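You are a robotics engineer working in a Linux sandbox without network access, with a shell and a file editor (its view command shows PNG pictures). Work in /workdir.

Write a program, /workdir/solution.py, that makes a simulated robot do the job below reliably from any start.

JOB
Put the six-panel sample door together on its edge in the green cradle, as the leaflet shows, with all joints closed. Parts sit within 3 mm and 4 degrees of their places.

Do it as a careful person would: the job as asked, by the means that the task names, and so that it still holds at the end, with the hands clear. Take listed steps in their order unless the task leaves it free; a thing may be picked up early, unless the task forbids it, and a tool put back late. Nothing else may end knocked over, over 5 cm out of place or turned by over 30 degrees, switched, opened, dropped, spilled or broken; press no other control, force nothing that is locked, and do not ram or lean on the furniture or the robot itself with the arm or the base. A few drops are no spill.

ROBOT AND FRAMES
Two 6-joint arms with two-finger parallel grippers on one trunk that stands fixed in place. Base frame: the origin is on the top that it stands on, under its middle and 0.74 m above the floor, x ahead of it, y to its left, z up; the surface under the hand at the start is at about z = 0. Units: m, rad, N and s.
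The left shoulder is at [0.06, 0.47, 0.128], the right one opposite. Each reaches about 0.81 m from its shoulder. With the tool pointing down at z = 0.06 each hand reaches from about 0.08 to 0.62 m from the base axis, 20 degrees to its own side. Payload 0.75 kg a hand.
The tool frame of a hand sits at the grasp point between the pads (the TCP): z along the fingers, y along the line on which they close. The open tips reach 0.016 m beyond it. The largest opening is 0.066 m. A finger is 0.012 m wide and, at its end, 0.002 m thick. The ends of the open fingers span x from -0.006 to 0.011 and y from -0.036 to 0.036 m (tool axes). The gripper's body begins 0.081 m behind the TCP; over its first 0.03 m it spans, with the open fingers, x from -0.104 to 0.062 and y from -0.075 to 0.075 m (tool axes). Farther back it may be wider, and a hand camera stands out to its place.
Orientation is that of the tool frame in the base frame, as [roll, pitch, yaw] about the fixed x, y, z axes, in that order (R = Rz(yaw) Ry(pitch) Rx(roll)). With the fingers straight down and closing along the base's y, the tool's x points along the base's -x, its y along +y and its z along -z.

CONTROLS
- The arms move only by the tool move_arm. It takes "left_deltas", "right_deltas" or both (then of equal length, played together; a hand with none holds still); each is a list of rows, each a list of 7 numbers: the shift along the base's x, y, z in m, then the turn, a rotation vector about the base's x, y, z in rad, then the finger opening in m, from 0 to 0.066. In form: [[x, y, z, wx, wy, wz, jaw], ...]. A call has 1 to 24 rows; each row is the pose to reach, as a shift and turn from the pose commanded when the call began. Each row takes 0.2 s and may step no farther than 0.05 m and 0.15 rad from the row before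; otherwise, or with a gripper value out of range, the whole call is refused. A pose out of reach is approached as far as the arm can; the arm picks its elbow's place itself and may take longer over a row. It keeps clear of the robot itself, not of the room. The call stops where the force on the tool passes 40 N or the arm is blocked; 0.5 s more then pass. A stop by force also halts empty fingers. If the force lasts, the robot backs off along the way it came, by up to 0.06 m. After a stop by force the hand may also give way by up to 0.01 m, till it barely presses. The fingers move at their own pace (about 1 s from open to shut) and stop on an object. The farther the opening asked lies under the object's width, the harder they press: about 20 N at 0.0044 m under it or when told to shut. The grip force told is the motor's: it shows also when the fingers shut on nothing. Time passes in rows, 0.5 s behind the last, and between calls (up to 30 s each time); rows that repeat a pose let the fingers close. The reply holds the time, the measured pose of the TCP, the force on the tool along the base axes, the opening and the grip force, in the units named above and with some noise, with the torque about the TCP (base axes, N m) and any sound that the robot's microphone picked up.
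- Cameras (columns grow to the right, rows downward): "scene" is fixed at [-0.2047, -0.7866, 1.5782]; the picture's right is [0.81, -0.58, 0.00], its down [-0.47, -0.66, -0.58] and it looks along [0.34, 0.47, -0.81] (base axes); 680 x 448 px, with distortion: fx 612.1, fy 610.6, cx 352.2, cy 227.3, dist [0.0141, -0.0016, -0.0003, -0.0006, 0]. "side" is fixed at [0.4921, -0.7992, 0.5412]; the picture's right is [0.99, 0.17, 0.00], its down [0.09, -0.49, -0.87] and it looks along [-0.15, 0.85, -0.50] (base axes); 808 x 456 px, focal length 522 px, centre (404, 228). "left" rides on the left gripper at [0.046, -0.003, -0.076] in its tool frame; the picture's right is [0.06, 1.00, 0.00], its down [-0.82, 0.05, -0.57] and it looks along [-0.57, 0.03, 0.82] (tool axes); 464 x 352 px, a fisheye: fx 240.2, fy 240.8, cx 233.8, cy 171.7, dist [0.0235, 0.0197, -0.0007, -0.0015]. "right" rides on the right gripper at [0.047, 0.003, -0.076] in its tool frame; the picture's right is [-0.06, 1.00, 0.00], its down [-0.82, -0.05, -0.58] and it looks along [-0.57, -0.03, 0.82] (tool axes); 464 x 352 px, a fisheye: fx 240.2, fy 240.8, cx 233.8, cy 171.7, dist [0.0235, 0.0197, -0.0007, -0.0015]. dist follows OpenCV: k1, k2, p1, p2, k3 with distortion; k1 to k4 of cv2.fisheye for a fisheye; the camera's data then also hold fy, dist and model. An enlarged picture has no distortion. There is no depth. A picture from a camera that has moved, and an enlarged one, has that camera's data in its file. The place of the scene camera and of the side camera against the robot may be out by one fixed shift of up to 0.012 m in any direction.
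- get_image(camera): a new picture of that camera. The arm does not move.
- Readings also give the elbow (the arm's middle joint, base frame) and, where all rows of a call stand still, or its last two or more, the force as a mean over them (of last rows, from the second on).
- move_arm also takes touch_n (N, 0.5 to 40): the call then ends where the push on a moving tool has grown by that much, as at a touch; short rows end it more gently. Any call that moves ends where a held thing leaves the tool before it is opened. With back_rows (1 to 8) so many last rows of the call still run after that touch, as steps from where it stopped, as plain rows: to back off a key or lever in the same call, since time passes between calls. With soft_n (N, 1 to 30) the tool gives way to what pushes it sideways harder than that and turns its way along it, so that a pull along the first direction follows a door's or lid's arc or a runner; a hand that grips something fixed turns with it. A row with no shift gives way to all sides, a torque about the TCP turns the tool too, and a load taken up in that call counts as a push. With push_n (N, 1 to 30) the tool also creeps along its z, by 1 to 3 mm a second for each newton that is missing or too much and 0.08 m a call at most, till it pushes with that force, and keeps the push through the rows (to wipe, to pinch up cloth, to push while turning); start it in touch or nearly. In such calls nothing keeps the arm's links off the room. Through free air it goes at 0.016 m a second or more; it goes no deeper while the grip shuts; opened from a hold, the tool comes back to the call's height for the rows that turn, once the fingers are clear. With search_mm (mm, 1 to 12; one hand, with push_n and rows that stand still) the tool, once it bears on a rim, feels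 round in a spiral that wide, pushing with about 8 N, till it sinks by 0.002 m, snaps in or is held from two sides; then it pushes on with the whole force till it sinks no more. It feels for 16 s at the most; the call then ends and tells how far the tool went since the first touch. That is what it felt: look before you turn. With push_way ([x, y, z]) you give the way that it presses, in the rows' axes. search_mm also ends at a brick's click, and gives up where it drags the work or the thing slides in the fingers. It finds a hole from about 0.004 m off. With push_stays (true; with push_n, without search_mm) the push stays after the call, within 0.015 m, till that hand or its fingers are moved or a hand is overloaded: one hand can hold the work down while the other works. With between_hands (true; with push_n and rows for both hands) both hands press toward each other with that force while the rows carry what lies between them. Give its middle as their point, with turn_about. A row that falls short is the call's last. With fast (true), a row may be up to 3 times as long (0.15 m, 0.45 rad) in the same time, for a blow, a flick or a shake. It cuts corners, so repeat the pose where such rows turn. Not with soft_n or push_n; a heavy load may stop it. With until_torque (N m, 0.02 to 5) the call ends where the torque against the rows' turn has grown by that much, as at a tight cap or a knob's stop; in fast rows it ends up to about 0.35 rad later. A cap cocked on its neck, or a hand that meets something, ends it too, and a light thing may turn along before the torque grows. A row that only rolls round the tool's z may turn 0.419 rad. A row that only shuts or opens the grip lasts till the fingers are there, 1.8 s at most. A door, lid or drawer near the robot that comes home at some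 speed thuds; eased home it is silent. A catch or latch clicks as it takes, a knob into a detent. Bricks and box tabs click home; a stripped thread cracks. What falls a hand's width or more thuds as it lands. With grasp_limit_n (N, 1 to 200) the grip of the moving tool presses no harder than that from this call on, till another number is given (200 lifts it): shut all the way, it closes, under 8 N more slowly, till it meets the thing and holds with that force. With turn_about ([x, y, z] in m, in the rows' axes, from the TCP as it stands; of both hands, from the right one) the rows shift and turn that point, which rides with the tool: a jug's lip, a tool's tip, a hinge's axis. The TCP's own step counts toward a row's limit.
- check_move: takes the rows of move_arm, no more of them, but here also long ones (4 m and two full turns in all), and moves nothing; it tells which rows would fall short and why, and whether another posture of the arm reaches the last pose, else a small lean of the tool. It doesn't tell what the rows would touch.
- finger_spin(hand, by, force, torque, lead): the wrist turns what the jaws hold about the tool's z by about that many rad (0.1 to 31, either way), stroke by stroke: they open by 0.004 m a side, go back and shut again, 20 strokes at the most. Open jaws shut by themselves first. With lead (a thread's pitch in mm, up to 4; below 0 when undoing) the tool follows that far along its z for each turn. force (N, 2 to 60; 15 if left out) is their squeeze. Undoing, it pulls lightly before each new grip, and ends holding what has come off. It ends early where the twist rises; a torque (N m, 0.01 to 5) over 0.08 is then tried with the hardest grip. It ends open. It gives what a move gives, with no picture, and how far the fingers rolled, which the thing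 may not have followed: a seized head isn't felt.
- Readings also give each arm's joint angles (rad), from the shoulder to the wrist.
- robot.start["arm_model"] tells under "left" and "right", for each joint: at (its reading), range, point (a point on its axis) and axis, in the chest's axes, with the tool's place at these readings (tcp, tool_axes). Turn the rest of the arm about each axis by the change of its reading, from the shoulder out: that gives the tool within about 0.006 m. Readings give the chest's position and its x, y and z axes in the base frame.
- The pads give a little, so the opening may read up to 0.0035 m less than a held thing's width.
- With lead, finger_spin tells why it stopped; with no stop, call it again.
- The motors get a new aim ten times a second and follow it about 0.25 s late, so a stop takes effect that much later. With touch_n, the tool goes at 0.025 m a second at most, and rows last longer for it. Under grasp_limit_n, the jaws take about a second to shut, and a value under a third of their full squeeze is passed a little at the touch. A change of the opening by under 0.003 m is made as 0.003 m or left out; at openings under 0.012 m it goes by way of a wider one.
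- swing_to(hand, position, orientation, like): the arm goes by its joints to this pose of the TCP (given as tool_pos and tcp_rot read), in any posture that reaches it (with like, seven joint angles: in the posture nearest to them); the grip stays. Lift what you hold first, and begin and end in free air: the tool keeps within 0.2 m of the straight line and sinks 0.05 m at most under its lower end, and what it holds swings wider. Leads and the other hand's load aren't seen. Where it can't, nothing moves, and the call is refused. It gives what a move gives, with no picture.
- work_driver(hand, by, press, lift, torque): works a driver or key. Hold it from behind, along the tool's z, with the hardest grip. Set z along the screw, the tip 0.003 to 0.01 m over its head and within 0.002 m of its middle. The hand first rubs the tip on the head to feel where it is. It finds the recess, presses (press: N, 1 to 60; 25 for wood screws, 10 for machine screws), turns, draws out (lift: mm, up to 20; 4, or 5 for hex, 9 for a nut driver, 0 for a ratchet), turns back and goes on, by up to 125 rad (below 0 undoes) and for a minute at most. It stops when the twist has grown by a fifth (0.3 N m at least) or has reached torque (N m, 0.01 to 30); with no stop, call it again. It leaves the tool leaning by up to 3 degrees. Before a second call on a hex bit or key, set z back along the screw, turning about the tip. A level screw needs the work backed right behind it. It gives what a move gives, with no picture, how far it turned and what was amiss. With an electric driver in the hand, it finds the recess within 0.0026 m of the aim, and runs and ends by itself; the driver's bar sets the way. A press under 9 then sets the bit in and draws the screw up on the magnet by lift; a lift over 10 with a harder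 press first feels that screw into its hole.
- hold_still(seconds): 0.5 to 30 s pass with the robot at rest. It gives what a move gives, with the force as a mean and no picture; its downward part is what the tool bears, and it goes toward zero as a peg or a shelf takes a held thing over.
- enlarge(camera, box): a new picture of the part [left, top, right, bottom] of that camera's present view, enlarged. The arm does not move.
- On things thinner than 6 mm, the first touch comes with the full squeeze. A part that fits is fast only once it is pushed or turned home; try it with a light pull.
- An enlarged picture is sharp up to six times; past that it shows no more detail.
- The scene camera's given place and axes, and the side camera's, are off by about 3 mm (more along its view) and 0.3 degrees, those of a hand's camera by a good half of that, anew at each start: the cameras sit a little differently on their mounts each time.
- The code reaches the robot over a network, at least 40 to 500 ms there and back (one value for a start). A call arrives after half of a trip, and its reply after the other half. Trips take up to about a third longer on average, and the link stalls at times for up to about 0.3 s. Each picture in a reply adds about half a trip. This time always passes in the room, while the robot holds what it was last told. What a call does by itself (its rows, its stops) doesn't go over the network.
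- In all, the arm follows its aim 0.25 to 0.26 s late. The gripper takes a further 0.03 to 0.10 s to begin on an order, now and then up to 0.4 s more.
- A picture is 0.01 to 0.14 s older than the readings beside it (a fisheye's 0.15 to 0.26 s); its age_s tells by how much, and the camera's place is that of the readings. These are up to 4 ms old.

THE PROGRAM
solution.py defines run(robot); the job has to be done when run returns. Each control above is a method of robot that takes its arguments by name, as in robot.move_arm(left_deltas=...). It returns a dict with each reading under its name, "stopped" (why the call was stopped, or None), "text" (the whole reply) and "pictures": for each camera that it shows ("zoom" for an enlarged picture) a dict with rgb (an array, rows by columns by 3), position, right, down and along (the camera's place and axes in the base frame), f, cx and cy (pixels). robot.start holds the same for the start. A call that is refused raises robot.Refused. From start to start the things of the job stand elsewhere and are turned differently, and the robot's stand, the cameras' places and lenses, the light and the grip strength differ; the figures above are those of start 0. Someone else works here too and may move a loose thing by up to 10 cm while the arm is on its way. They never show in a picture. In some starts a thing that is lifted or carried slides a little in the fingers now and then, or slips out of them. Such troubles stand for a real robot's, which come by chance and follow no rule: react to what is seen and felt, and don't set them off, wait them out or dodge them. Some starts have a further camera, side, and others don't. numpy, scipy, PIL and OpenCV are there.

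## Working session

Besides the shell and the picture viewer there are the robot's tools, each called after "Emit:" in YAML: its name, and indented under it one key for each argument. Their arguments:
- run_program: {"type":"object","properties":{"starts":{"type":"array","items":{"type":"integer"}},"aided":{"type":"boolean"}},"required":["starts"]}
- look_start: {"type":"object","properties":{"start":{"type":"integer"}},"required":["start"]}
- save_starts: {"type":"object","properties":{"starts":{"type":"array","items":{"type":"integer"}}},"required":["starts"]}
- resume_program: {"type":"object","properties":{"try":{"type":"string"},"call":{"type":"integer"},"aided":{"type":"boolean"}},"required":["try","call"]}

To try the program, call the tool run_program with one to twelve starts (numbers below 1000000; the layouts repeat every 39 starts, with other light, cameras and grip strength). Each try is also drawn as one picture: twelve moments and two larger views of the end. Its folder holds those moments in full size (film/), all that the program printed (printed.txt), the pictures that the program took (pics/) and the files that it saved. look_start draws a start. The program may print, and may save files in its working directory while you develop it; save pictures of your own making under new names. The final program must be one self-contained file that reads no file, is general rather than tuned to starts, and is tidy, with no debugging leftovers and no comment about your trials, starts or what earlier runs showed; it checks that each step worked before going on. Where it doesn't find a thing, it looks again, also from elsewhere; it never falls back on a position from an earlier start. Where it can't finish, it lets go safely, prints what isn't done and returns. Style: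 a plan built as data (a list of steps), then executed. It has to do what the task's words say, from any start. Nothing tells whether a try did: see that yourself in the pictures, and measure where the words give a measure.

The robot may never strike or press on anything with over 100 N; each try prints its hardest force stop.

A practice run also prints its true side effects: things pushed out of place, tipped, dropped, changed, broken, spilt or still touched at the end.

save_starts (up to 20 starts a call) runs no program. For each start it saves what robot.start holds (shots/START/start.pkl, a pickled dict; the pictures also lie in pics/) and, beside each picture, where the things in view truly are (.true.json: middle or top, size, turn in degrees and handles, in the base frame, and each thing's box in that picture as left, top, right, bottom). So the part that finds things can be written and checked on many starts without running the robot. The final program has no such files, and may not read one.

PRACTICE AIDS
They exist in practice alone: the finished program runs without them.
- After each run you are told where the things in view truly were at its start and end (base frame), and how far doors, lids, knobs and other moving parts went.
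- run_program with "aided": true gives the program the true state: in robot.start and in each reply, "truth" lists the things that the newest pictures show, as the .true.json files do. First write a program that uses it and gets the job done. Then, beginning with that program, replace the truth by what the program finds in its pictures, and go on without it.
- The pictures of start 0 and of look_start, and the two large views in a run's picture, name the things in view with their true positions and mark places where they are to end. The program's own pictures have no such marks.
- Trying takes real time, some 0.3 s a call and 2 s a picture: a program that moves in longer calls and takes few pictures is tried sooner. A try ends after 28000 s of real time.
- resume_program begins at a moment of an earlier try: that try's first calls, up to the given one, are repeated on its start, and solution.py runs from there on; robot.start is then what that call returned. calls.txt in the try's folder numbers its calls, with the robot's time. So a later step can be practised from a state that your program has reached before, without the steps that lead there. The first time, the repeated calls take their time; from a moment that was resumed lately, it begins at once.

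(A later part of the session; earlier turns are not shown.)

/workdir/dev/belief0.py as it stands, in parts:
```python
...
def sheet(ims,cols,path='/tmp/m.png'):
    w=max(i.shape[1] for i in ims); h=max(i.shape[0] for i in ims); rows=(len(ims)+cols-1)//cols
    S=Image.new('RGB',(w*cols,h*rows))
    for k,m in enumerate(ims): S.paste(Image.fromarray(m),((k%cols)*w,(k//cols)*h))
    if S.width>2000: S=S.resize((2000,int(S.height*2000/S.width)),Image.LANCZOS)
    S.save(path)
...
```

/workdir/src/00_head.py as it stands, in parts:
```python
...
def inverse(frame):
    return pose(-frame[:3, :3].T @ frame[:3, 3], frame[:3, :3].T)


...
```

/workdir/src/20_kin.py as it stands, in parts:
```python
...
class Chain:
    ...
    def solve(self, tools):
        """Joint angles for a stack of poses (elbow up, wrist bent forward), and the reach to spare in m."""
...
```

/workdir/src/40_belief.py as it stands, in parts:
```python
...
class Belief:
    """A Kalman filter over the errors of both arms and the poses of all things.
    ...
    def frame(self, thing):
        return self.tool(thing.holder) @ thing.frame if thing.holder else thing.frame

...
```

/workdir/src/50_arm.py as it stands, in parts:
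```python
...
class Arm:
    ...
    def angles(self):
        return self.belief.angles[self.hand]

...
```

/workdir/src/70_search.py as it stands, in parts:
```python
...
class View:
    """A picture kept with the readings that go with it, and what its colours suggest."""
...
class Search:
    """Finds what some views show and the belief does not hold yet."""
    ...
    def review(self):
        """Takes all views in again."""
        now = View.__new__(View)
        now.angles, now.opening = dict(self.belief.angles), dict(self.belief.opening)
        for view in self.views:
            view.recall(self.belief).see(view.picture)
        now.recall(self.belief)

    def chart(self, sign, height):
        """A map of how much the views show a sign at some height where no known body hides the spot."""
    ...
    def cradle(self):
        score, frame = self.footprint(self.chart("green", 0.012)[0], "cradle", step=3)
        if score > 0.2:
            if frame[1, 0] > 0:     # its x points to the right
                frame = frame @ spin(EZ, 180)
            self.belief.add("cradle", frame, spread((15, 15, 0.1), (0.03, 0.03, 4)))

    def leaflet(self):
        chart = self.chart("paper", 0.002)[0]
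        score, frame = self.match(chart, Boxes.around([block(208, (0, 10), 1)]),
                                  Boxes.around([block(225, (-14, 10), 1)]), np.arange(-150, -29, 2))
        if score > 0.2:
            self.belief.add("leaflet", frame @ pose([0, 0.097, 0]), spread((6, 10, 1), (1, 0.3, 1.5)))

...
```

```bash
cd /workdir; cat src/70_search.py; cat dev/t_search.py dev/lib.py dev/belief0.py dev/fake.py; cat solution.py
```

```text
# ---------------------------------------------------------------- finding things on the table

CELL = 3 * MM
MAP_X, MAP_Y = np.arange(-0.03, 0.86, CELL), np.arange(-0.70, 0.70, CELL)
HALF_TURNS = [np.eye(4), spin(EZ, 180), spin(EX, 180), spin(EY, 180)]
ALIKE = {"stile": HALF_TURNS[:2], "end rail": HALF_TURNS[::2]}      # turns that change nothing; all four if not listed
FLAT, UPRIGHT = [spin(EX, -90)], [np.eye(4)]
RESTING = {"stile": FLAT + UPRIGHT + [spin(EX, 180)], "rail": FLAT + [spin(EY, 90), spin(EY, -90)],
           "muntin": UPRIGHT + FLAT, "panel": FLAT}


def family(kind):
    return kind.split()[-1]


def alike(kind):
    return ALIKE.get(kind, HALF_TURNS)


class View:
    """A picture kept with the readings that go with it, and what its colours suggest."""

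    def __init__(self, belief, picture):
        self.picture, self.angles, self.opening = picture, dict(belief.angles), dict(belief.opening)
        logs = np.log(cv2.resize(picture.rgb, None, fx=0.5, fy=0.5, interpolation=cv2.INTER_AREA))
        self.lit = (logs.max(2) > np.log(62)).astype(np.float32)
        grey = (self.lit > 0) & (np.abs(logs[..., 0] - logs[..., 2]) < 0.35) & (logs[..., 1] < logs[..., ::2].mean(2))
        red, green, blue = np.moveaxis(logs - np.median(logs[grey] if grey.any() else logs[0], axis=0), 2, 0)
        self.signs = {"wood": ramp(red - blue, 0.3, 0.5) * ramp(red - green, 0.06, 0.14),
                      "green": ramp(green - (red + blue) / 2, 0.13, 0.22),
                      "paper": ramp(red + 2 * (red - blue), 0.1, 0.4) * ramp(blue, -0.05, 0.05),
                      "wall": np.clip(green - (red + blue) / 2, 0, 0.1)}

    def recall(self, belief):
        """Sets a belief's arms to where they were when the picture was taken."""
        for hand in HANDS:
            belief.note_tool(hand, belief.chain[hand].tool(self.angles[hand]))
        belief.opening = dict(self.opening)
        return belief


def ramp(value, low, high):
    return np.clip((value - low) / (high - low), 0, 1)


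class Search:
    """Finds what some views show and the belief does not hold yet."""

    def __init__(self, belief, views):
        self.belief, self.views = belief, views

    def review(self):
        """Takes all views in again."""
        now = View.__new__(View)
        now.angles, now.opening = dict(self.belief.angles), dict(self.belief.opening)
        for view in self.views:
            view.recall(self.belief).see(view.picture)
        now.recall(self.belief)

    def chart(self, sign, height):
        """A map of how much the views show a sign at some height where no known body hides the spot."""
        cells = np.stack([*np.meshgrid(MAP_X, MAP_Y, indexing="ij"), np.full((len(MAP_X), len(MAP_Y)), height)], 2)
        total, weight = np.zeros((2, *cells.shape[:2]))
        for view in self.views:
            then, picture = view.recall(self.belief.copy()), view.picture
            camera = then.camera(picture.hand)
            pixels = np.stack(np.meshgrid(*[np.arange(2, size, 5) for size in picture.size]), 2)
            rays = picture.rays(pixels.reshape(-1, 2)) @ camera[:3, :3].T
            bare = cast_scene(then.bodies(picture.hand), camera[:3, 3], rays)[1].reshape(pixels.shape[:2]) < 0
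            bare = cv2.resize(cv2.erode(bare.astype(np.float32), np.ones((3, 3))), view.lit.shape[::-1]) * view.lit
            local = carry(inverse(camera), cells)
            local[..., 2] = np.maximum(local[..., 2], 1e-4)
            where = np.clip(picture.project(local) / 2 - 0.25, -9, 999).astype(np.float32)
            worth = cv2.remap(bare, where, None, cv2.INTER_LINEAR)
            worth *= (camera[2, 3] * 0.3 / ((cells - camera[:3, 3]) ** 2).sum(2)) ** 2
            total += worth * cv2.remap(view.signs[sign], where, None, cv2.INTER_LINEAR)
            weight += worth
        return (total / (weight + 0.01)).astype(np.float32), weight

    @staticmethod
    def match(chart, inside, around, yaws):
        """The best place for boxes inside which a map is high and around which it is low: (score, pose)."""
        reach = int(np.linalg.norm(np.abs(around.frames[:, :2, 3]) + around.half.max(1)[:, None], axis=1).max() / CELL) + 2
        best = (-1.0, np.eye(4))
        for yaw in yaws:
            masks = np.zeros((2, 2 * reach + 1, 2 * reach + 1), np.uint8)
            for mask, boxes in zip(masks, (inside, around)):
                for frame, half in zip(boxes.frames, boxes.half):
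                    corners = carry(spin(EZ, yaw) @ frame, block(*half))[:, 1::-1] / CELL + reach
                    cv2.fillConvexPoly(mask, cv2.convexHull(np.round(corners * 16).astype(np.int32)), 1, shift=4)
            masks[1][masks[0] > 0] = 0
            scores = cv2.filter2D(chart, -1, masks[0] / masks[0].sum() - masks[1] / masks[1].sum(),
                                  borderType=cv2.BORDER_CONSTANT)
            i, j = np.unravel_index(scores.argmax(), scores.shape)
            if scores[i, j] > best[0]:
                best = (scores[i, j], pose([MAP_X[i], MAP_Y[j], 0]) @ spin(EZ, yaw))
        return best

    def footprint(self, chart, kind, resting=np.eye(4), step=5):
        """The best match of a kind of thing that rests on the table this way up: (score, pose)."""
        shape = SHAPES[kind]
        resting = shifted(resting, -carry(resting, shape.corners)[:, 2].min() * EZ)
        boxes = shape.boxes.at(resting)
        score, frame = self.match(chart, Boxes(boxes.frames, np.maximum(boxes.half - 2 * MM, MM)),
                                  Boxes(boxes.frames, boxes.half + 10 * MM), np.arange(0, 180, step))
        return score, frame @ resting

    @staticmethod
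    def wipe(chart, kind, frame):
        corners = carry(frame, SHAPES[kind].corners + np.sign(SHAPES[kind].corners) * 5 * MM)
        cells = np.round((corners[:, 1::-1] - [MAP_Y[0], MAP_X[0]]) / CELL).astype(np.int32)
        cv2.fillConvexPoly(chart, cv2.convexHull(cells), 0)

    def best_views(self, point, count):
        def size(view):
            camera = view.recall(self.belief.copy()).camera(view.picture.hand)
            local = carry(inverse(camera), point)
            share = view.picture.project(local) / view.picture.size
            inside = local[2] > 0 and 0.03 < share.min() and share.max() < 0.97
            return inside * (1 if share[1] < 0.5 else 0.6) / np.linalg.norm(local)
        return sorted(self.views, key=size, reverse=True)[:count]

    def choose(self, guesses, count=4):
        """Adds the guess that the views bear out best. A guess lists things as (kind, pose, doubt)."""
        views, best = self.best_views(guesses[0][0][1][:3, 3], count), None
        for guess in guesses:
            trial, evidence = self.belief.copy(), 0.0
            things = [trial.add(*entry) for entry in guess]
            wanted = [trial.things.index(thing) for thing in things]
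            for view in views:
                fit = view.recall(trial).fit(view.picture, wanted)
                if fit and max(fit.support.values(), default=0) > 0.4:
                    trial.apply(fit.change)
                    trial.cov = fit.cov
            for view in views:
                fit = view.recall(trial).fit(view.picture, wanted)
                evidence += fit.score - np.where(fit.edges.mixed, 0.25, 0.14).sum() if fit else 0
            if best is None or evidence > best[0]:
                best = (evidence, [(thing.kind, thing.frame, entry[2]) for thing, entry in zip(things, guess)])
        return [self.belief.add(*entry) for entry in best[1]] if best[0] > 0 else []

    def cradle(self):
        score, frame = self.footprint(self.chart("green", 0.012)[0], "cradle", step=3)
        if score > 0.2:
            if frame[1, 0] > 0:     # its x points to the right
                frame = frame @ spin(EZ, 180)
            self.belief.add("cradle", frame, spread((15, 15, 0.1), (0.03, 0.03, 4)))

    def leaflet(self):
        chart = self.chart("paper", 0.002)[0]
        score, frame = self.match(chart, Boxes.around([block(208, (0, 10), 1)]),
                                  Boxes.around([block(225, (-14, 10), 1)]), np.arange(-150, -29, 2))
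        if score > 0.2:
            self.belief.add("leaflet", frame @ pose([0, 0.097, 0]), spread((6, 10, 1), (1, 0.3, 1.5)))

    def walls(self):
        chart, weight = self.chart("wall", 0.0)
        for axis, marks, low in ((0, MAP_X, 0.72), (1, MAP_Y, 0.56)):
            profile = (chart * weight).sum(1 - axis) / (weight.sum(1 - axis) + 1e-6)
            rise = np.convolve(profile, [1] * 4 + [0] + [-1] * 4, "same") / 4 * (marks > low)
            if rise.max() > 0.01:
                self.belief.corner[axis] = marks[rise.argmax()] - 3 * MM

    def rest(self, chart):
        """Finds a panel rest, then what stands in each of its slots."""
        score, frame = self.footprint(chart, "rest")
        if score < 0.45:
            return
        self.wipe(chart, "rest", frame)

        def filled(frame, kinds):
            return [(kind, frame @ pose([0, slot * MM, 0.042]), spread((4, 4, 0.5), (2, 2, 3)))
                    for kind, slot in zip(kinds, SLOTS)]
        guesses = [filled(frame @ spin(EZ, yaw), np.roll(["small panel", "large panel", "large panel"], small))
                   + [("rest", frame @ spin(EZ, yaw), spread((4, 4, 0.1), (0.1, 0.1, 3)))]
                   for yaw in (0, 90) for small in range(3)]
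        self.choose(guesses)

    def part(self, chart, kinds, any_way_up):
        """Finds one part of these kinds, which are much the same in size."""
        restings = RESTING[family(kinds[0])][:None if any_way_up else 1]
        found = [self.footprint(chart, kinds[0], resting, 2 if kinds[0] == "stile" else 6) for resting in restings]
        score, best = max(found, key=lambda match: match[0])
        if score < 0.3:
            return []
        doubt = spread((4, 4, 5), (8, 8, 6)) if any_way_up else spread((3, 3, 0.1), (0.1, 0.1, 4))
        guesses = [[(kind, moved(frame, [0, 0, 0, 0, 0, yaw]), doubt)]
                   for score_here, frame in found if score_here > 0.6 * score
                   for kind in kinds for yaw in (0, np.pi)[:1 + (kind in ALIKE)]]
        things = self.choose(guesses)
        self.wipe(chart, kinds[0], best)
        return things

    def lacking(self, kinds):
        return [kind for kind in kinds if sum(thing.kind == kind for thing in self.belief.things) < STOCK[kind]]

    def everything(self, any_way_up=False):
        """Looks for all that is lacking, the large things first."""
        for kind, find in (("cradle", self.cradle), ("leaflet", self.leaflet)):
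            if self.lacking([kind]):
                find()
                self.review()
        chart = self.chart("wood", 0.011)[0]
        for _ in range(STOCK["rest"]):
            if self.lacking(["rest"]):
                self.rest(chart)
        for kinds in (["stile"], ["large panel"], ["end rail", "middle rail"], ["small panel"],
                      ["long muntin"], ["short muntin"]):
            for _ in range(5):
                if self.lacking(kinds):
                    self.part(chart, self.lacking(kinds), any_way_up)
        self.review()
        return self.lacking(STOCK)


STOCK = {"cradle": 1, "leaflet": 1, "rest": 2, "stile": 2, "end rail": 2, "middle rail": 2,
         "long muntin": 2, "short muntin": 1, "large panel": 4, "small panel": 2}
import os; os.environ['OMP_NUM_THREADS']='1'; os.environ['OPENBLAS_NUM_THREADS']='1'
import sys,pickle,glob; sys.path.insert(0,'/workdir/dev')
from belief0 import *
cv2.setNumThreads(1)
def compare(B,s):
    TB=true_bodies(s); pairs=[]
    for k,T in TB:
        c=[t for t in B.things if t.kind==k]
        if not c: pairs.append((k,T,None)); continue
        pairs.append((k,T,min(c,key=lambda t:np.linalg.norm(t.frame[:3,3]-T[:3,3]))))
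    ok=[(T[:2,3],t.frame[:2,3]) for k,T,t in pairs if t and np.linalg.norm(t.frame[:3,3]-T[:3,3])<.03]
    a=np.array([p[0]@[1,1j] for p in ok]); b=np.array([p[1]@[1,1j] for p in ok]); r=((a-a.mean())*np.conj(b-b.mean())).sum(); r/=abs(r)
    sh=a.mean()-r*b.mean(); G=pose([sh.real,sh.imag,0])@spin(EZ,np.degrees(np.angle(r))); worst=np.zeros(6); bad=[]
    for k,T,t in pairs:
        if t is None: bad.append(k+' missing'); continue
        e=min((gap(G@t.frame@S,T) for S in alike(k)),key=lambda e:np.linalg.norm(e[3:]))/spread(1,1)
        if np.abs(e[:3]).max()>3 or np.abs(e[3:]).max()>4: bad.append((k,e.round(1).tolist()))
        else: worst=np.maximum(worst,np.abs(e))
    return f'gauge {(a-b).mean()*1e3:.1f} {np.degrees(np.angle(r)):.2f} worst {worst.round(1)} BAD {bad}'
def overlay(B,views):
    ims=[]
    for v in views:
        f=v.recall(B.copy()).fit(v.picture,range(len(B.things)))
        ims.append(draw(v.picture,f.edges,f.matched) if f else v.picture.rgb.astype(np.uint8))
    return ims
if __name__=='__main__':
  for s in eval(sys.argv[1]):
    st,pics=pickle.load(open(glob.glob(f'/workdir/runs/*_start{s}/survey.pkl')[-1],'rb')); B=Belief(st); views=[]; t0=time.time()
    for p,a,o in pics:
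        p.rgb=p.rgb.astype(np.float32); B.angles=dict(a); B.angles[p.hand]=B.chain[p.hand].solve(p.frame@inverse(B.mount[p.hand]))[0]; B.opening=o; views.append(View(B,p))
    S=Search(B,views); lack=S.everything(); S.walls()
    L=[t for t in B.things if t.kind=='leaflet']; C=[t for t in B.things if t.kind=='cradle']
    print(s,round(time.time()-t0),lack,B.corner[:2]*1e3,'leaf',L and (L[0].frame[:2,3]*1e3,(turn_of(L[0].frame)[2]/DEG).round(1)),compare(B,s),flush=True)
    pickle.dump(B,open(f'/workdir/dev/beliefs/{s}.pkl','wb'))
    if len(sys.argv)>2:
        if sys.argv[2]=='o': sheet(overlay(B,views),5)
        else:
            B.things=[t for t in B.things if t.kind in('cradle',)]
            sheet([np.repeat((np.clip(S.chart(k,h)[0]*g,0,1)*255).astype(np.uint8)[::-1,::-1,None],3,2) for k,h,g in(('wood',.011,1),('paper',.002,1),('wall',0,10),('green',.012,1))],2)
import glob,os,sys,types
def source(upto='99'):
    return ''.join(open(f).read() for f in sorted(glob.glob('/workdir/src/*.py')) if os.path.basename(f)[:2]<=upto)
def load(path=None):
    m=types.ModuleType('door'); sys.modules['door']=m
    for f in sorted(glob.glob((path or '/workdir/src')+'/*.py')): exec(compile(open(f).read(),f,'exec'),m.__dict__)
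    return m
# free-camera fitting used to measure shapes and the arms' errors
import sys,time,pickle,json; sys.path.insert(0,'/workdir/dev'); import lib
lib.load(); from door import *
import door
from PIL import Image
np.set_printoptions(linewidth=200,suppress=True,precision=2)
KIND={'door stile':'stile','large door panel':'large panel','small door panel':'small panel','panel rest':'rest','door leaflet':'leaflet'}
def true_bodies(start):
    out=[]
    for t in json.load(open('/workdir/dev/truth0.json'))[str(start%39)]:
        k=KIND.get(t['name'],t['name'])
        if k in('rest','leaflet'): continue
        T=pose(t['centre'])@spin(EZ,t['yaw'])
        if t['tilt']==90: T=T@spin(EX,-90)
        if 'panel' in k: T[2,3]=0.0423
        out.append([k,T])
    L=[T for k,T in out if k=='large panel']; S=[T for k,T in out if k=='small panel']
    for s in S:
        m=min(L,key=lambda T:np.linalg.norm(T[:3,3]-s[:3,3])); out.append(['rest',shifted(m,[0,0,-m[2,3]])])
    return out
def read_tool(st,h): return pose(st[h+'_tool_pos'],Rotation.from_euler('xyz',st[h+'_tcp_rot']).as_matrix())
def hand_bodies(tool,w):
    return [(FINGER,tool@pose([0,w/2,0])),(FINGER,tool@pose([0,-w/2,0],np.diag([1.,-1,1])))]
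def draw(pic,edges,matched,shift=None,scale=1):
    im=np.clip(pic.rgb,0,255).astype(np.uint8); im=cv2.resize(im,None,fx=scale,fy=scale)
    for i in range(len(edges.pixel)):
        p=edges.pixel[i]+(0 if shift is None else shift[i])*edges.across[i]; a=(p+0.5-edges.along[i]*2)*scale-0.5; b=(p+0.5+edges.along[i]*2)*scale-0.5
        col=((0,255,0) if edges.mixed[i] else (0,255,255)) if matched[i]>0.5 else ((255,0,0) if edges.mixed[i] else (255,0,255))
        cv2.line(im,tuple((a*16).astype(int).tolist()),tuple((b*16).astype(int).tolist()),col,1,cv2.LINE_AA,4)
    return im
def sheet(ims,cols,path='/tmp/m.png'):
    w=max(i.shape[1] for i in ims); h=max(i.shape[0] for i in ims); rows=(len(ims)+cols-1)//cols
    S=Image.new('RGB',(w*cols,h*rows))
    for k,m in enumerate(ims): S.paste(Image.fromarray(m),((k%cols)*w,(k//cols)*h))
    if S.width>2000: S=S.resize((2000,int(S.height*2000/S.width)),Image.LANCZOS)
    S.save(path)
rng=np.random.default_rng(0)
def fit_free(p,things,sig_cam,sig_thing,e0=np.zeros(6),wide=True):
    """camera error e (tool-origin, base axes) and planar thing errors"""
    pic=Picture(p['name'],p); h=p['name']; tool0=read_tool(p['st'],h); M=inverse(tool0)@pic.frame
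    n=len(things); G=np.r_[sig_cam,np.tile(sig_thing,n)]; u=np.zeros(6+3*n)
    for rnd in range(3):
        x=G*u; tool=moved(tool0,e0+x[:6])
        bodies=[(SHAPES[k],moved(T,np.r_[x[6+3*i:8+3*i],0,0,0,x[8+3*i]])) for i,(k,T) in enumerate(things)]+hand_bodies(tool,p['st'][h+'_gripper_width'])
        E=Edges(pic,tool@M,bodies,np.arange(n))
        if len(E.pixel)<3: return dict(e=e0,matched=np.zeros(0))
        J=np.zeros((len(E.pixel),len(u))); J[:,:6]=-E.rows@adjoint(pose(tool[:3,3]))
        for i in range(n):
            m=E.body==i; J[m,6+3*i:9+3*i]=(E.rows[m]@adjoint(pose(bodies[i][1][:3,3])))[:,[0,1,5]]
        B=J*G; off=-B@u; sd=np.linalg.norm(B,axis=1)
        if rnd==0 and wide:
            E.seek(np.clip(3*sd,5,110)); us=guess_widely(E,B,off,rng)
            rs=[settle(E,B,off,v,(4,3,2,1.5)) for v in us]; u=max(rs,key=lambda r:E.score(off+B@r[0],1.5*E.blur)-.5*r[0]@r[0])[0]
        else:
            E.seek(np.full(len(sd),10.)); u,info,matched=settle(E,B,off,u,(4,3,2,1.5,1.5))
    C=np.linalg.inv(info)*G*G[:,None]
    return dict(pic=pic,E=E,matched=matched,shift=off+B@u,e=e0+(G*u)[:6],x=G*u,C=C,J=J)
# a stand-in robot without physics, for catching slips of the pen
import sys,pickle; sys.path.insert(0,'/workdir/dev')
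import numpy as np
from scipy.spatial.transform import Rotation as Ro
class Fake:
    class Refused(Exception): pass
    def __init__(s,n):
        s.start=pickle.load(open(f'/workdir/shots/{n}/start.pkl','rb')); s.st=dict(s.start); s.M={}
        for h in('left','right'):
            c=s.start['pictures'][h]; R=Ro.from_euler('xyz',s.st[h+'_tcp_rot']).as_matrix(); s.M[h]=(R.T@(c['position']-s.st[h+'_tool_pos']),R.T@np.array([c['right'],c['down'],c['along']]).T)
    def move_arm(s,**k):
        for h in('left','right'):
            rows=k.get(h+'_deltas')
            if rows:
                a=np.vstack([np.zeros(7),rows]); assert np.linalg.norm(np.diff(a[:,:3],axis=0),axis=1).max()<=.05
                r=Ro.from_rotvec(a[:,3:6]); assert (r[1:]*r[:-1].inv()).magnitude().max()<=.15
                s.st[h+'_tool_pos']=np.array(s.st[h+'_tool_pos'])+rows[-1][:3]; s.st[h+'_tcp_rot']=(r[-1]*Ro.from_euler('xyz',s.st[h+'_tcp_rot'])).as_euler('xyz'); s.st[h+'_gripper_width']=rows[-1][6]
        return dict(s.st)
    def enlarge(s,camera,box):
        h=camera; R=Ro.from_euler('xyz',s.st[h+'_tcp_rot']).as_matrix(); A=R@s.M[h][1]
        return dict(pictures=dict(zoom=dict(rgb=np.full((464,464,3),128,np.uint8),position=s.st[h+'_tool_pos']+R@s.M[h][0],right=A[:,0],down=A[:,1],along=A[:,2],f=250,cx=232,cy=270)))
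import os; os.environ['OMP_NUM_THREADS']='1'; os.environ['OPENBLAS_NUM_THREADS']='1'
import sys; sys.path.insert(0,'/workdir/dev')
import lib,pickle,time
lib.load(); from door import *
def run(robot):
    B=Belief(robot.start); log=[]; mv=robot.move_arm; last={}
    class R:
        start=robot.start
        def move_arm(s,**k): r=mv(**k); last.clear(); last.update(r); return r
    arms={h:Arm(R(),B,h) for h in HANDS}; D=np.diag([-1.,1,-1])
    arms['right'].slide(pose([.33,-.3,.24],D),1)
    a=arms['left']; c=a.chain; rng=np.random.default_rng(0)
    def aim(q,tag,n=1):
        a.send([c.tool(q)]*n); log.append((tag,q.copy(),a.angles.copy(),last['clock'],last['left_contact_force'],last['left_torque']))
    for G in (pose([.40,.18,.17],D),pose([.38,.03,.17],turn([-.45,-.2,0])@D)):
        a.slide(G,1); q=c.solve(a.command)[0]
        aim(q-.03,'pre',2); aim(q,'step')
        for i in range(8): aim(q,'hold')
        for s,n in((-.002,14),(.002,14),(-.005,7),(.005,7)):
            for i in range(n): q=q+s; aim(q,'ramp')
        for k in range(3):
            q0=q+rng.normal(size=6)*.006
            amp=np.array([1.5,1.3,1.1,.9,.7,.5,.3,.1])
            a.send([c.tool(q0+PLAY*m*(-1)**i) for i,m in enumerate(amp)]); aim(q0,'dither')
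        for i in range(25):
            aim(q+rng.normal(size=6)*.012,'rand',2)
    pickle.dump((robot.start,log),open('log.pkl','wb'))
```

View /workdir/start0/pics/000_scene.png

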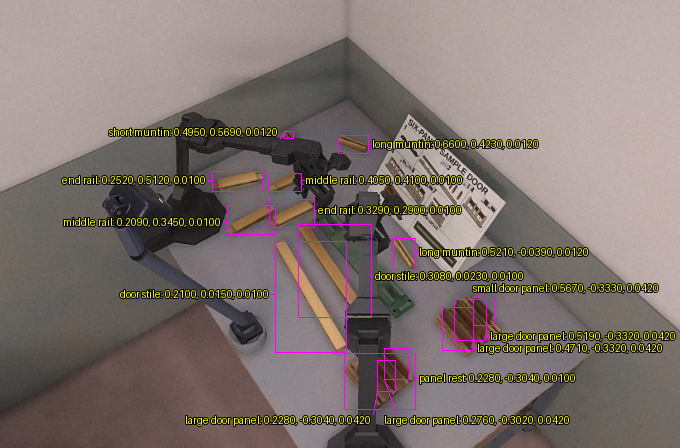

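View /workdir/start0/pics/000_side.png

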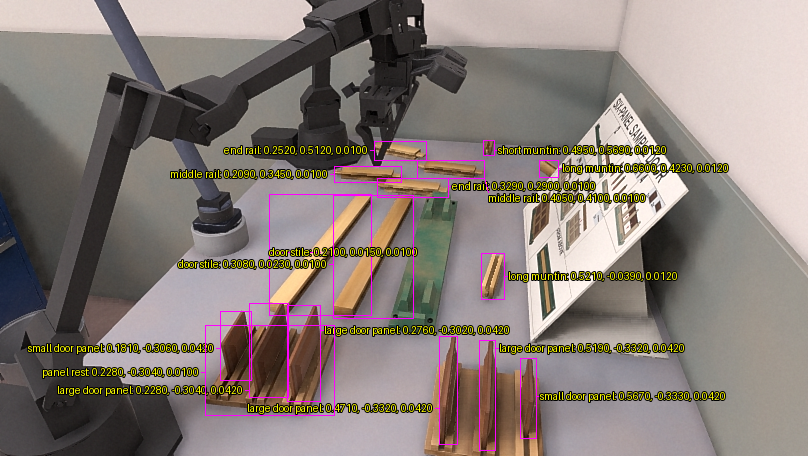

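```bash
cd /workdir; (python dev/t_search.py "[0,3,5,8,12,13]" > /tmp/a.txt 2>&1 &  python dev/t_search.py "[15,18,21,22,27,33]" > /tmp/b.txt 2>&1; wait); cat /tmp/a.txt /tmp/b.txt
```

```text
0 11 [] [783. 626.] leaf (array([673.86,  25.04]), np.float64(-89.2)) gauge 0.5-1.0j -0.55 worst [2.6 2.4 2.2 2.9 3.9 2.6] BAD [('stile', [0.4, -0.2, -0.0, 0.1, 0.0, 179.3]), ('short muntin', [0.4, -3.1, -0.0, 0.0, -0.0, -0.9])]
3 11 [] [789. 575.] leaf (array([636.49, -47.09]), np.float64(-91.6)) gauge 1.6+3.3j 1.01 worst [1.2 2.5 2.7 2.7 3.6 0.9] BAD [('stile', [0.8, 0.3, 0.0, 0.1, 0.0, 179.7]), ('end rail', [0.8, -1.2, 0.0, -0.0, -0.0, 179.6])]
5 13 ['end rail', 'long muntin'] [783. 629.] leaf (array([676.09,  25.11]), np.float64(-89.6)) gauge -2.8-3.1j -0.40 worst [1.3 2.  1.8 1.4 1.4 0.5] BAD [('stile', [0.3, -0.2, 0.0, 0.1, -0.1, 179.6]), ('stile', [0.3, -0.9, 0.0, -0.1, 0.0, -179.6]), ('end rail', [49.1, -197.6, -0.0, -0.0, 0.1, -11.4]), 'long muntin missing', 'long muntin missing', ('large panel', [3.3, 6.6, -1.4, 1.2, -0.4, -0.0]), ('large panel', [0.7, -1.2, -3.7, -0.8, -0.9, 0.1]), ('large panel', [-1.6, -0.2, -3.2, -0.2, -4.7, -0.3])]
8 11 [] [789. 572.] leaf (array([633.65, -19.21]), np.float64(-88.6)) gauge -1.1+3.1j 0.35 worst [1.7 2.4 2.5 1.9 2.  2.9] BAD [('stile', [1.0, 0.2, 0.0, 0.1, 0.1, 179.5]), ('stile', [0.0, -0.2, -0.0, 0.0, 0.0, 180.0]), ('end rail', [0.8, -0.1, -0.0, 0.1, 0.1, 179.7]), ('end rail', [0.4, -1.4, 0.0, -0.1, 0.0, 179.7])]
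12 12 [] [780. 572.] leaf (array([659.78, -76.67]), np.float64(-92.5)) gauge 5.2+4.0j 0.37 worst [1.5 1.6 2.6 2.8 2.4 2. ] BAD [('stile', [0.5, 0.8, 0.0, 0.2, 0.0, 179.5]), ('end rail', [0.5, -2.1, 0.0, -0.0, -0.0, 179.6])]
13 11 [] [783. 626.] leaf (array([620.23,  36.  ]), np.float64(-82.1)) gauge -1.6-0.2j 0.02 worst [1.6 1.8 1.1 2.3 2.1 1. ] BAD [('stile', [0.4, -0.3, -0.0, 0.2, -0.1, 179.4]), ('end rail', [1.4, -1.8, 0.0, 0.1, -0.0, 179.7]), ('long muntin', [-160.9, -84.8, -0.0, 0.0, -0.0, 26.3])]
15 14 ['end rail', 'short muntin'] [783. 629.] leaf (array([652.4 ,  44.35]), np.float64(-85.3)) gauge 2.4+1.9j 0.31 worst [2.3 0.9 2.1 1.5 1.6 1.6] BAD [('stile', [0.3, -0.2, 0.0, -0.1, -0.2, -179.7]), ('stile', [0.3, -0.4, 0.0, -0.1, -0.0, -179.8]), ('end rail', [34.3, -193.4, 0.0, -0.0, 0.0, -4.3]), ('long muntin', [140.5, -413.5, 0.0, -0.0, -0.0, 87.2]), 'short muntin missing', ('long muntin', [-88.5, -231.5, 0.0, 0.0, -0.0, 15.2]), ('large panel', [0.7, -0.7, -3.2, -2.7, -0.8, 0.9])]
18 14 ['long muntin'] [783. 674.] leaf (array([670.19, -18.43]), np.float64(-87.7)) gauge -2.4-0.8j -0.91 worst [2.4 1.6 2.3 1.5 1.4 2.1] BAD [('stile', [98.6, 39.3, 0.0, -0.0, 0.1, -173.1]), ('stile', [2.6, -0.7, 0.0, 0.0, -0.1, 179.9]), ('end rail', [4.3, -0.8, -0.0, -0.0, 0.0, -0.6]), ('middle rail', [-13.1, -4.2, -0.0, 0.0, -0.0, -0.8]), ('middle rail', [87.9, 64.8, -0.0, 0.0, -0.0, 10.2]), ('end rail', [6.9, -2.3, -0.0, -0.0, 0.0, -0.2]), ('long muntin', [-377.2, -426.6, -0.0, -0.0, 0.0, 3.4]), ('short muntin', [-202.5, -798.6, -0.0, 0.0, 0.0, -24.1]), ('long muntin', [-361.2, -616.6, -0.0, -0.0, 0.0, 6.4]), ('large panel', [0.9, 4.6, -2.1, -1.0, 1.0, 2.0])]
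21 12 [] [786. 626.] leaf (array([601.37, 122.24]), np.float64(-92.4)) gauge -1.0-0.7j -0.04 worst [2.1 2.1 2.2 1.1 2.1 1.2] BAD [('stile', [1.2, -0.1, 0.1, 6.4, -179.8, -0.1]), ('long muntin', [356.3, 372.9, -0.0, 0.0, -0.0, 61.6]), ('short muntin', [-318.3, -359.9, -0.0, -0.0, -0.0, -60.2]), ('large panel', [-0.8, 0.6, -3.5, 2.5, -3.3, 0.6]), ('large panel', [-3.8, 2.1, -0.7, 2.3, -5.3, 0.4])]
22 13 ['long muntin', 'short muntin'] [780. 623.] leaf (array([579.77,  -0.18]), np.float64(-98.7)) gauge 6.5+1.5j 0.60 worst [1.6 1.5 2.5 3.  2.6 1.2] BAD [('stile', [0.4, 0.1, 0.0, -0.1, -0.0, -179.8]), ('stile', [-0.9, -0.0, -0.0, -0.0, -0.1, -179.6]), ('end rail', [212.3, 37.4, -0.0, -0.0, 0.0, -50.2]), ('long muntin', [-11.3, -119.0, -0.0, 0.0, -0.0, 80.9]), 'short muntin missing', ('long muntin', [-131.3, 25.0, -0.0, 0.0, 0.0, -75.1])]
27 11 [] [795. 572.] leaf (array([657.76, -96.89]), np.float64(-94.0)) gauge -4.3+4.2j 0.76 worst [2.3 2.2 1.1 2.4 1.3 0.4] BAD [('end rail', [-0.1, -0.6, 0.0, 0.0, 0.1, 179.6]), ('end rail', [-0.1, -1.3, 0.0, 0.0, 0.0, -179.9]), ('large panel', [3.3, 6.2, 0.4, -5.2, -0.2, 1.7]), ('small panel', [0.6, 2.1, -0.9, 4.3, -2.6, -0.3])]
33 11 [] [789. 626.] leaf (array([683.7 ,  16.95]), np.float64(-90.0)) gauge -3.8-0.7j -0.31 worst [2.2 1.1 2.  2.4 1.8 1.2] BAD [('stile', [0.1, -0.1, 0.0, -0.1, -0.1, -179.8]), ('stile', [0.3, 0.3, -0.0, -0.0, -0.0, -179.5]), ('end rail', [-0.5, 0.0, -0.0, 0.0, -0.0, -179.6]), ('large panel', [3.4, 4.0, -1.7, -0.1, 0.2, -0.3])]
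```

```bash
cd /workdir; python dev/t_search.py "[5]" o | cut -c1-100; cp /tmp/m.png /tmp/m5.png; python dev/t_search.py "[18]" o | cut -c1-100; cp /tmp/m.png /tmp/m18.png
```

```text
5 13 ['end rail', 'long muntin'] [783. 629.] leaf (array([676.09,  25.11]), np.float64(-89.6)) gauge
18 14 ['long muntin'] [783. 674.] leaf (array([670.19, -18.43]), np.float64(-87.7)) gauge -2.4-0.8j 
```

View /tmp/m5.png

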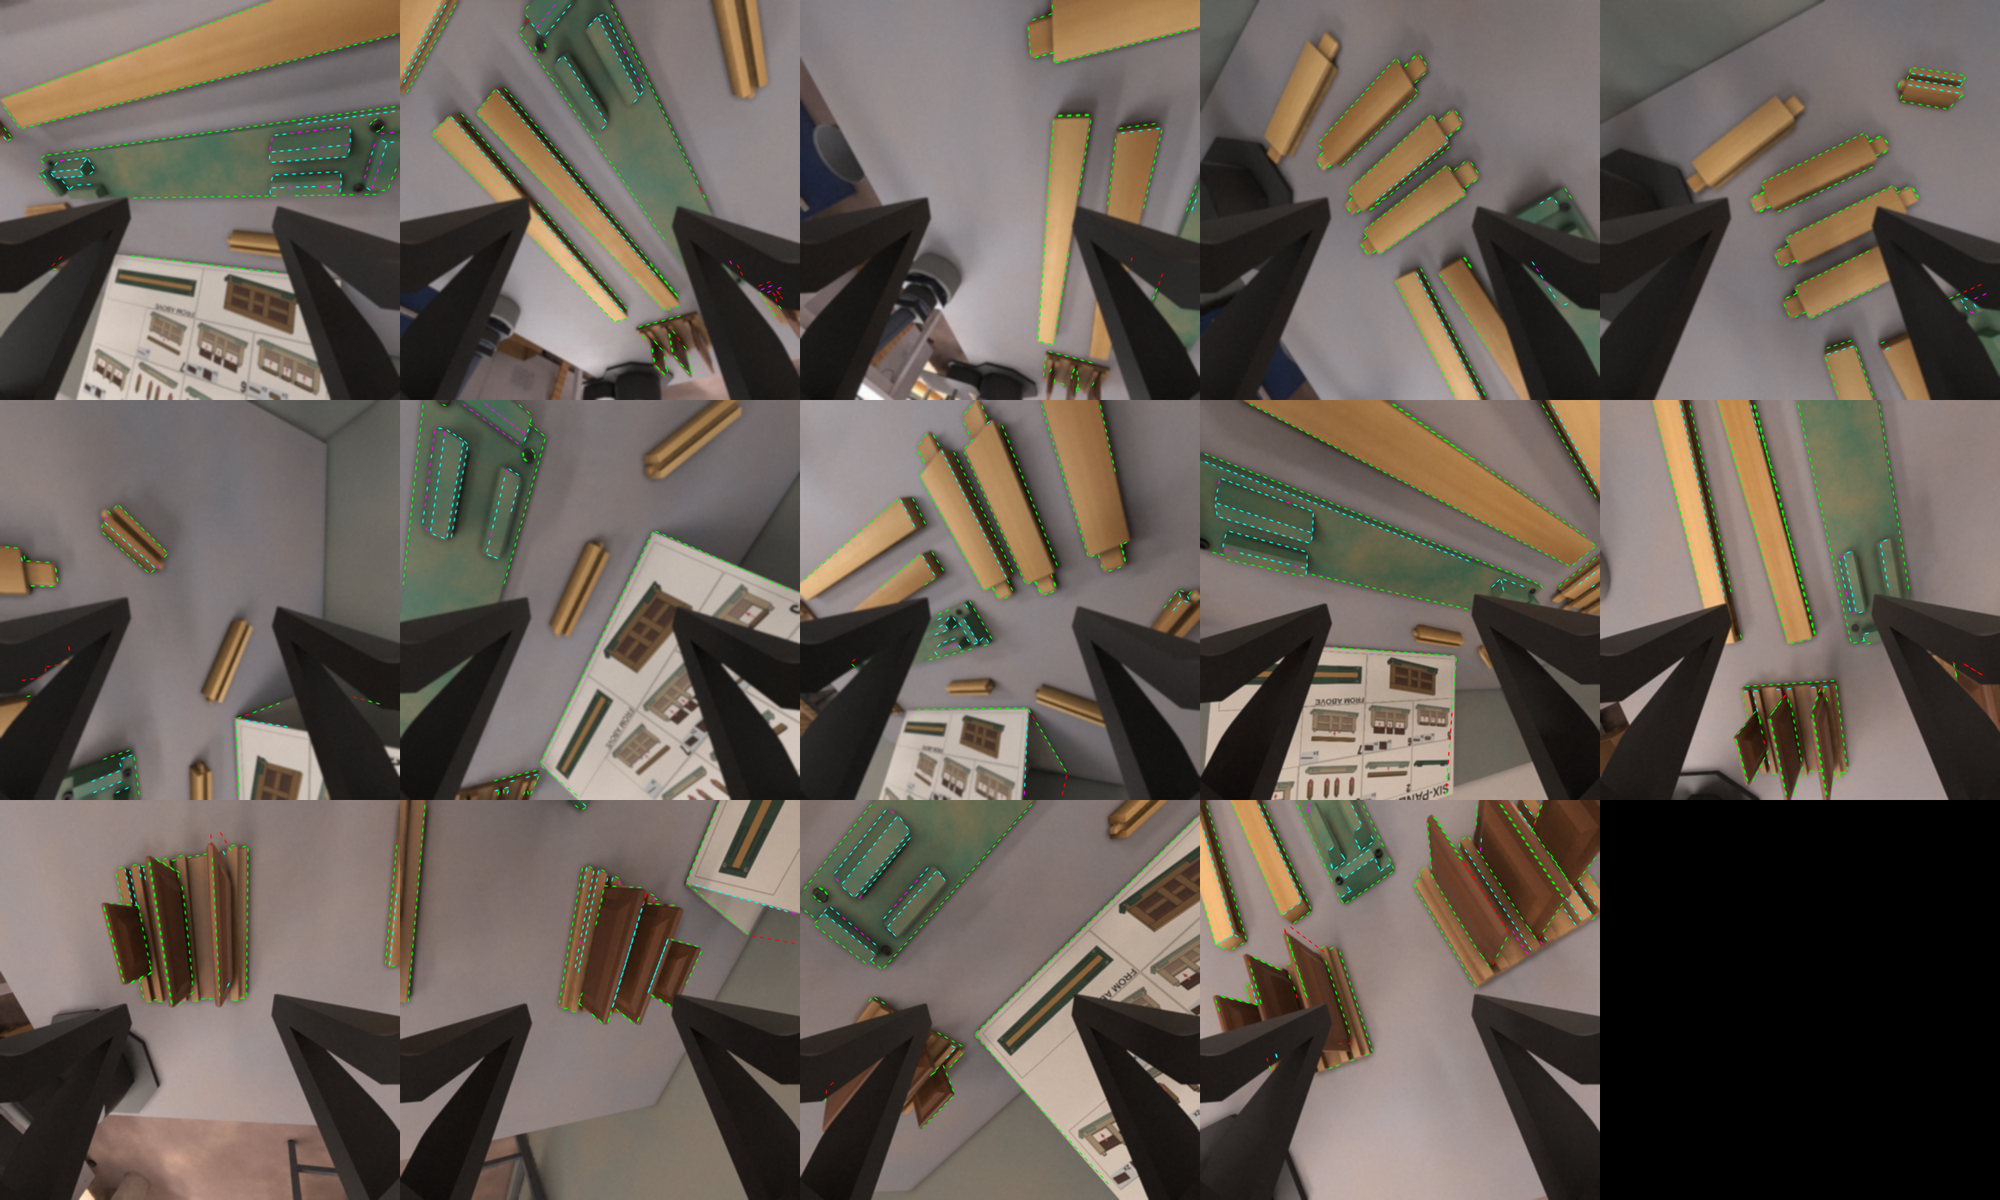

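View /tmp/m18.png

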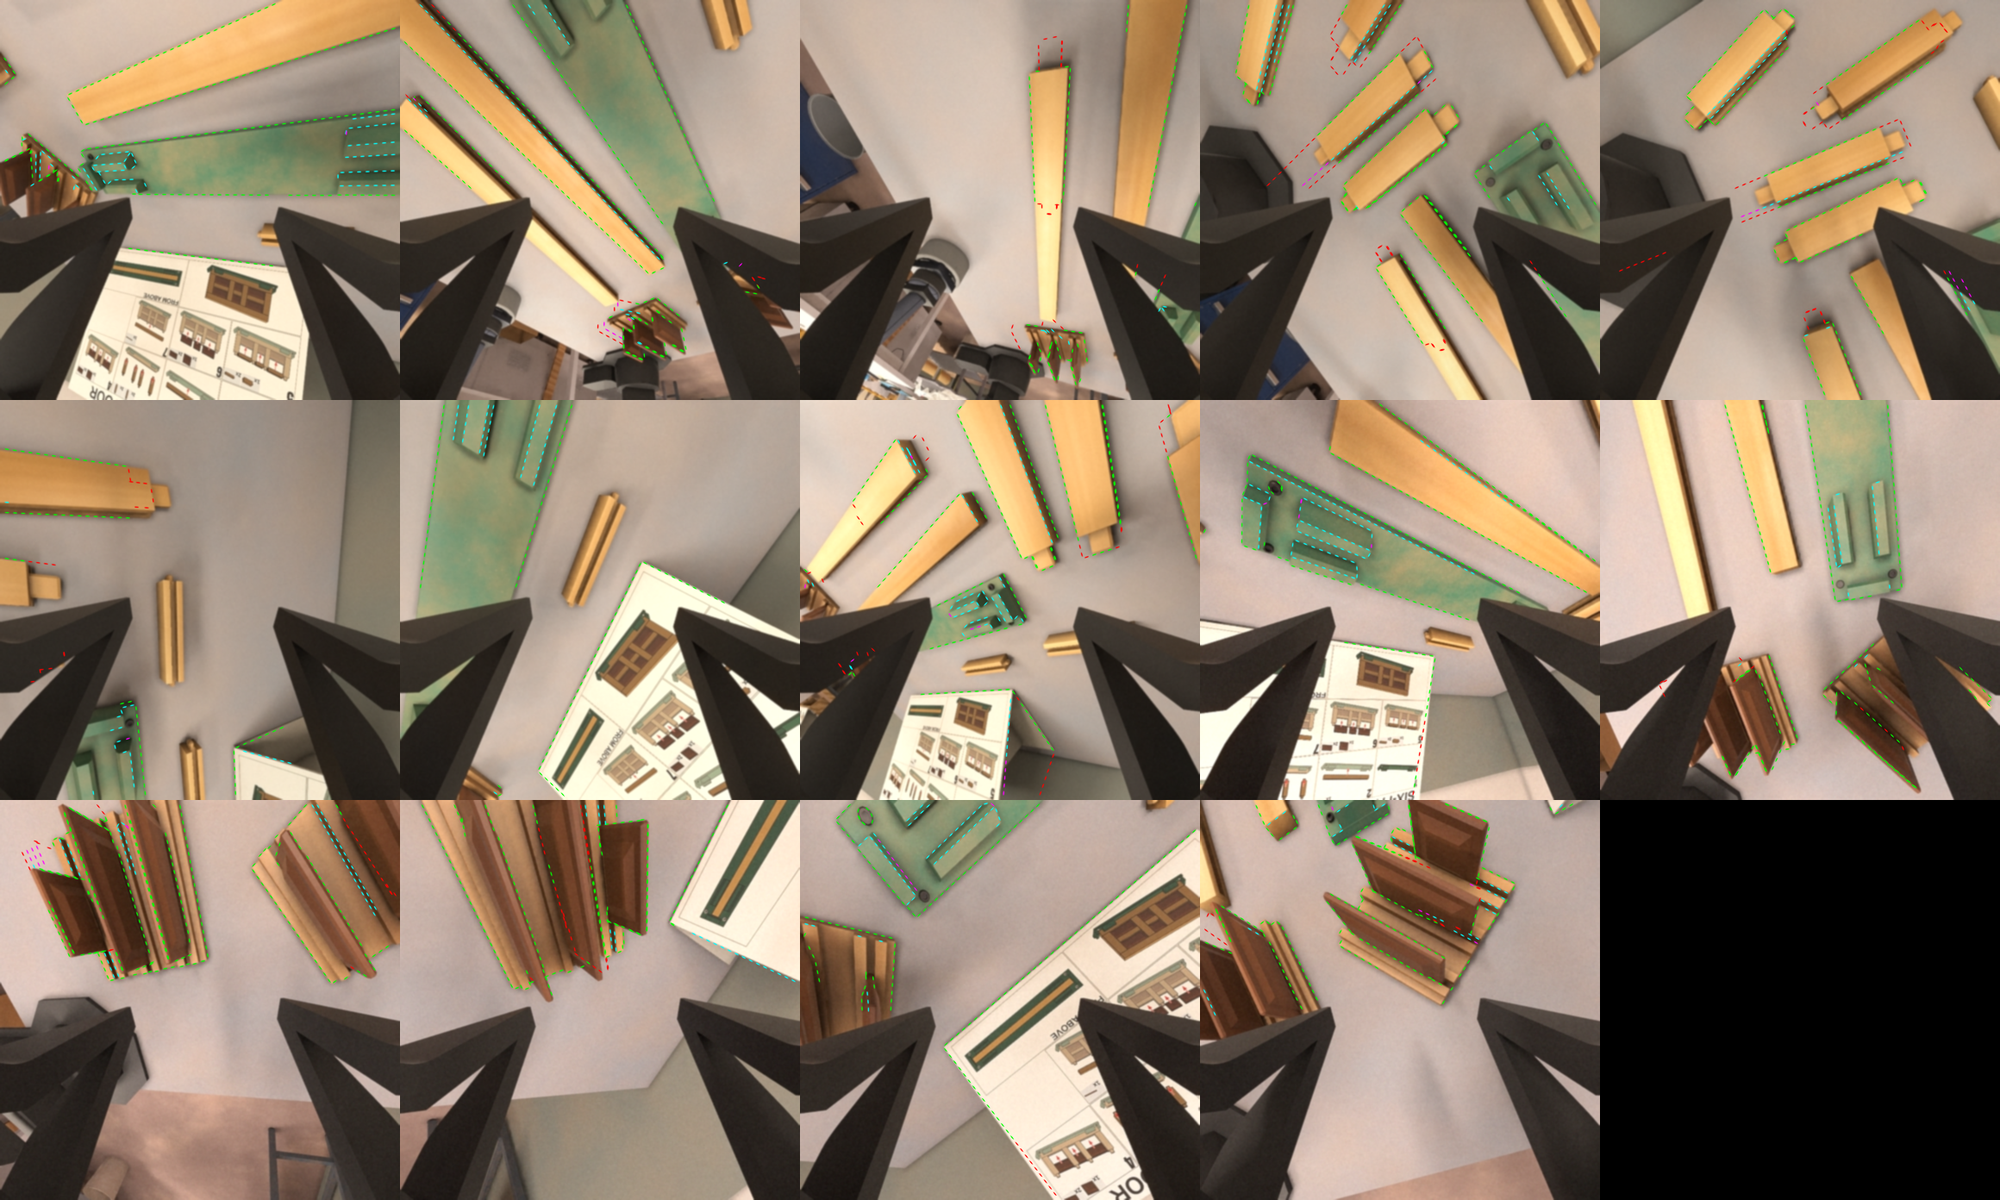

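```bash
cd /workdir; cat > /tmp/dbg.py <<'E'
import sys; sys.path.insert(0,'/workdir/dev'); sys.argv=['x']
from t_search import *
def load(s):
    st,pics=pickle.load(open(glob.glob(f'/workdir/runs/*_start{s}/survey.pkl')[-1],'rb')); B=Belief(st); views=[]
    for p,a,o in pics:
        p.rgb=p.rgb.astype(np.float32); B.angles=dict(a); B.angles[p.hand]=B.chain[p.hand].solve(p.frame@inverse(B.mount[p.hand]))[0]; B.opening=o; views.append(View(B,p))
    return B,views
if __name__=='__main__':
  ims=[]
  for s in (5,15,18,22,21,13):
    B,views=load(s); S=Search(B,views); S.cradle(); S.review(); S.leaflet(); S.review()
    ims.append(np.repeat((np.clip(S.chart('wood',.011)[0],0,1)*255).astype(np.uint8)[::-1,::-1,None],3,2))
  sheet(ims,3)
E
python /tmp/dbg.py
```

```text
(no output)
```

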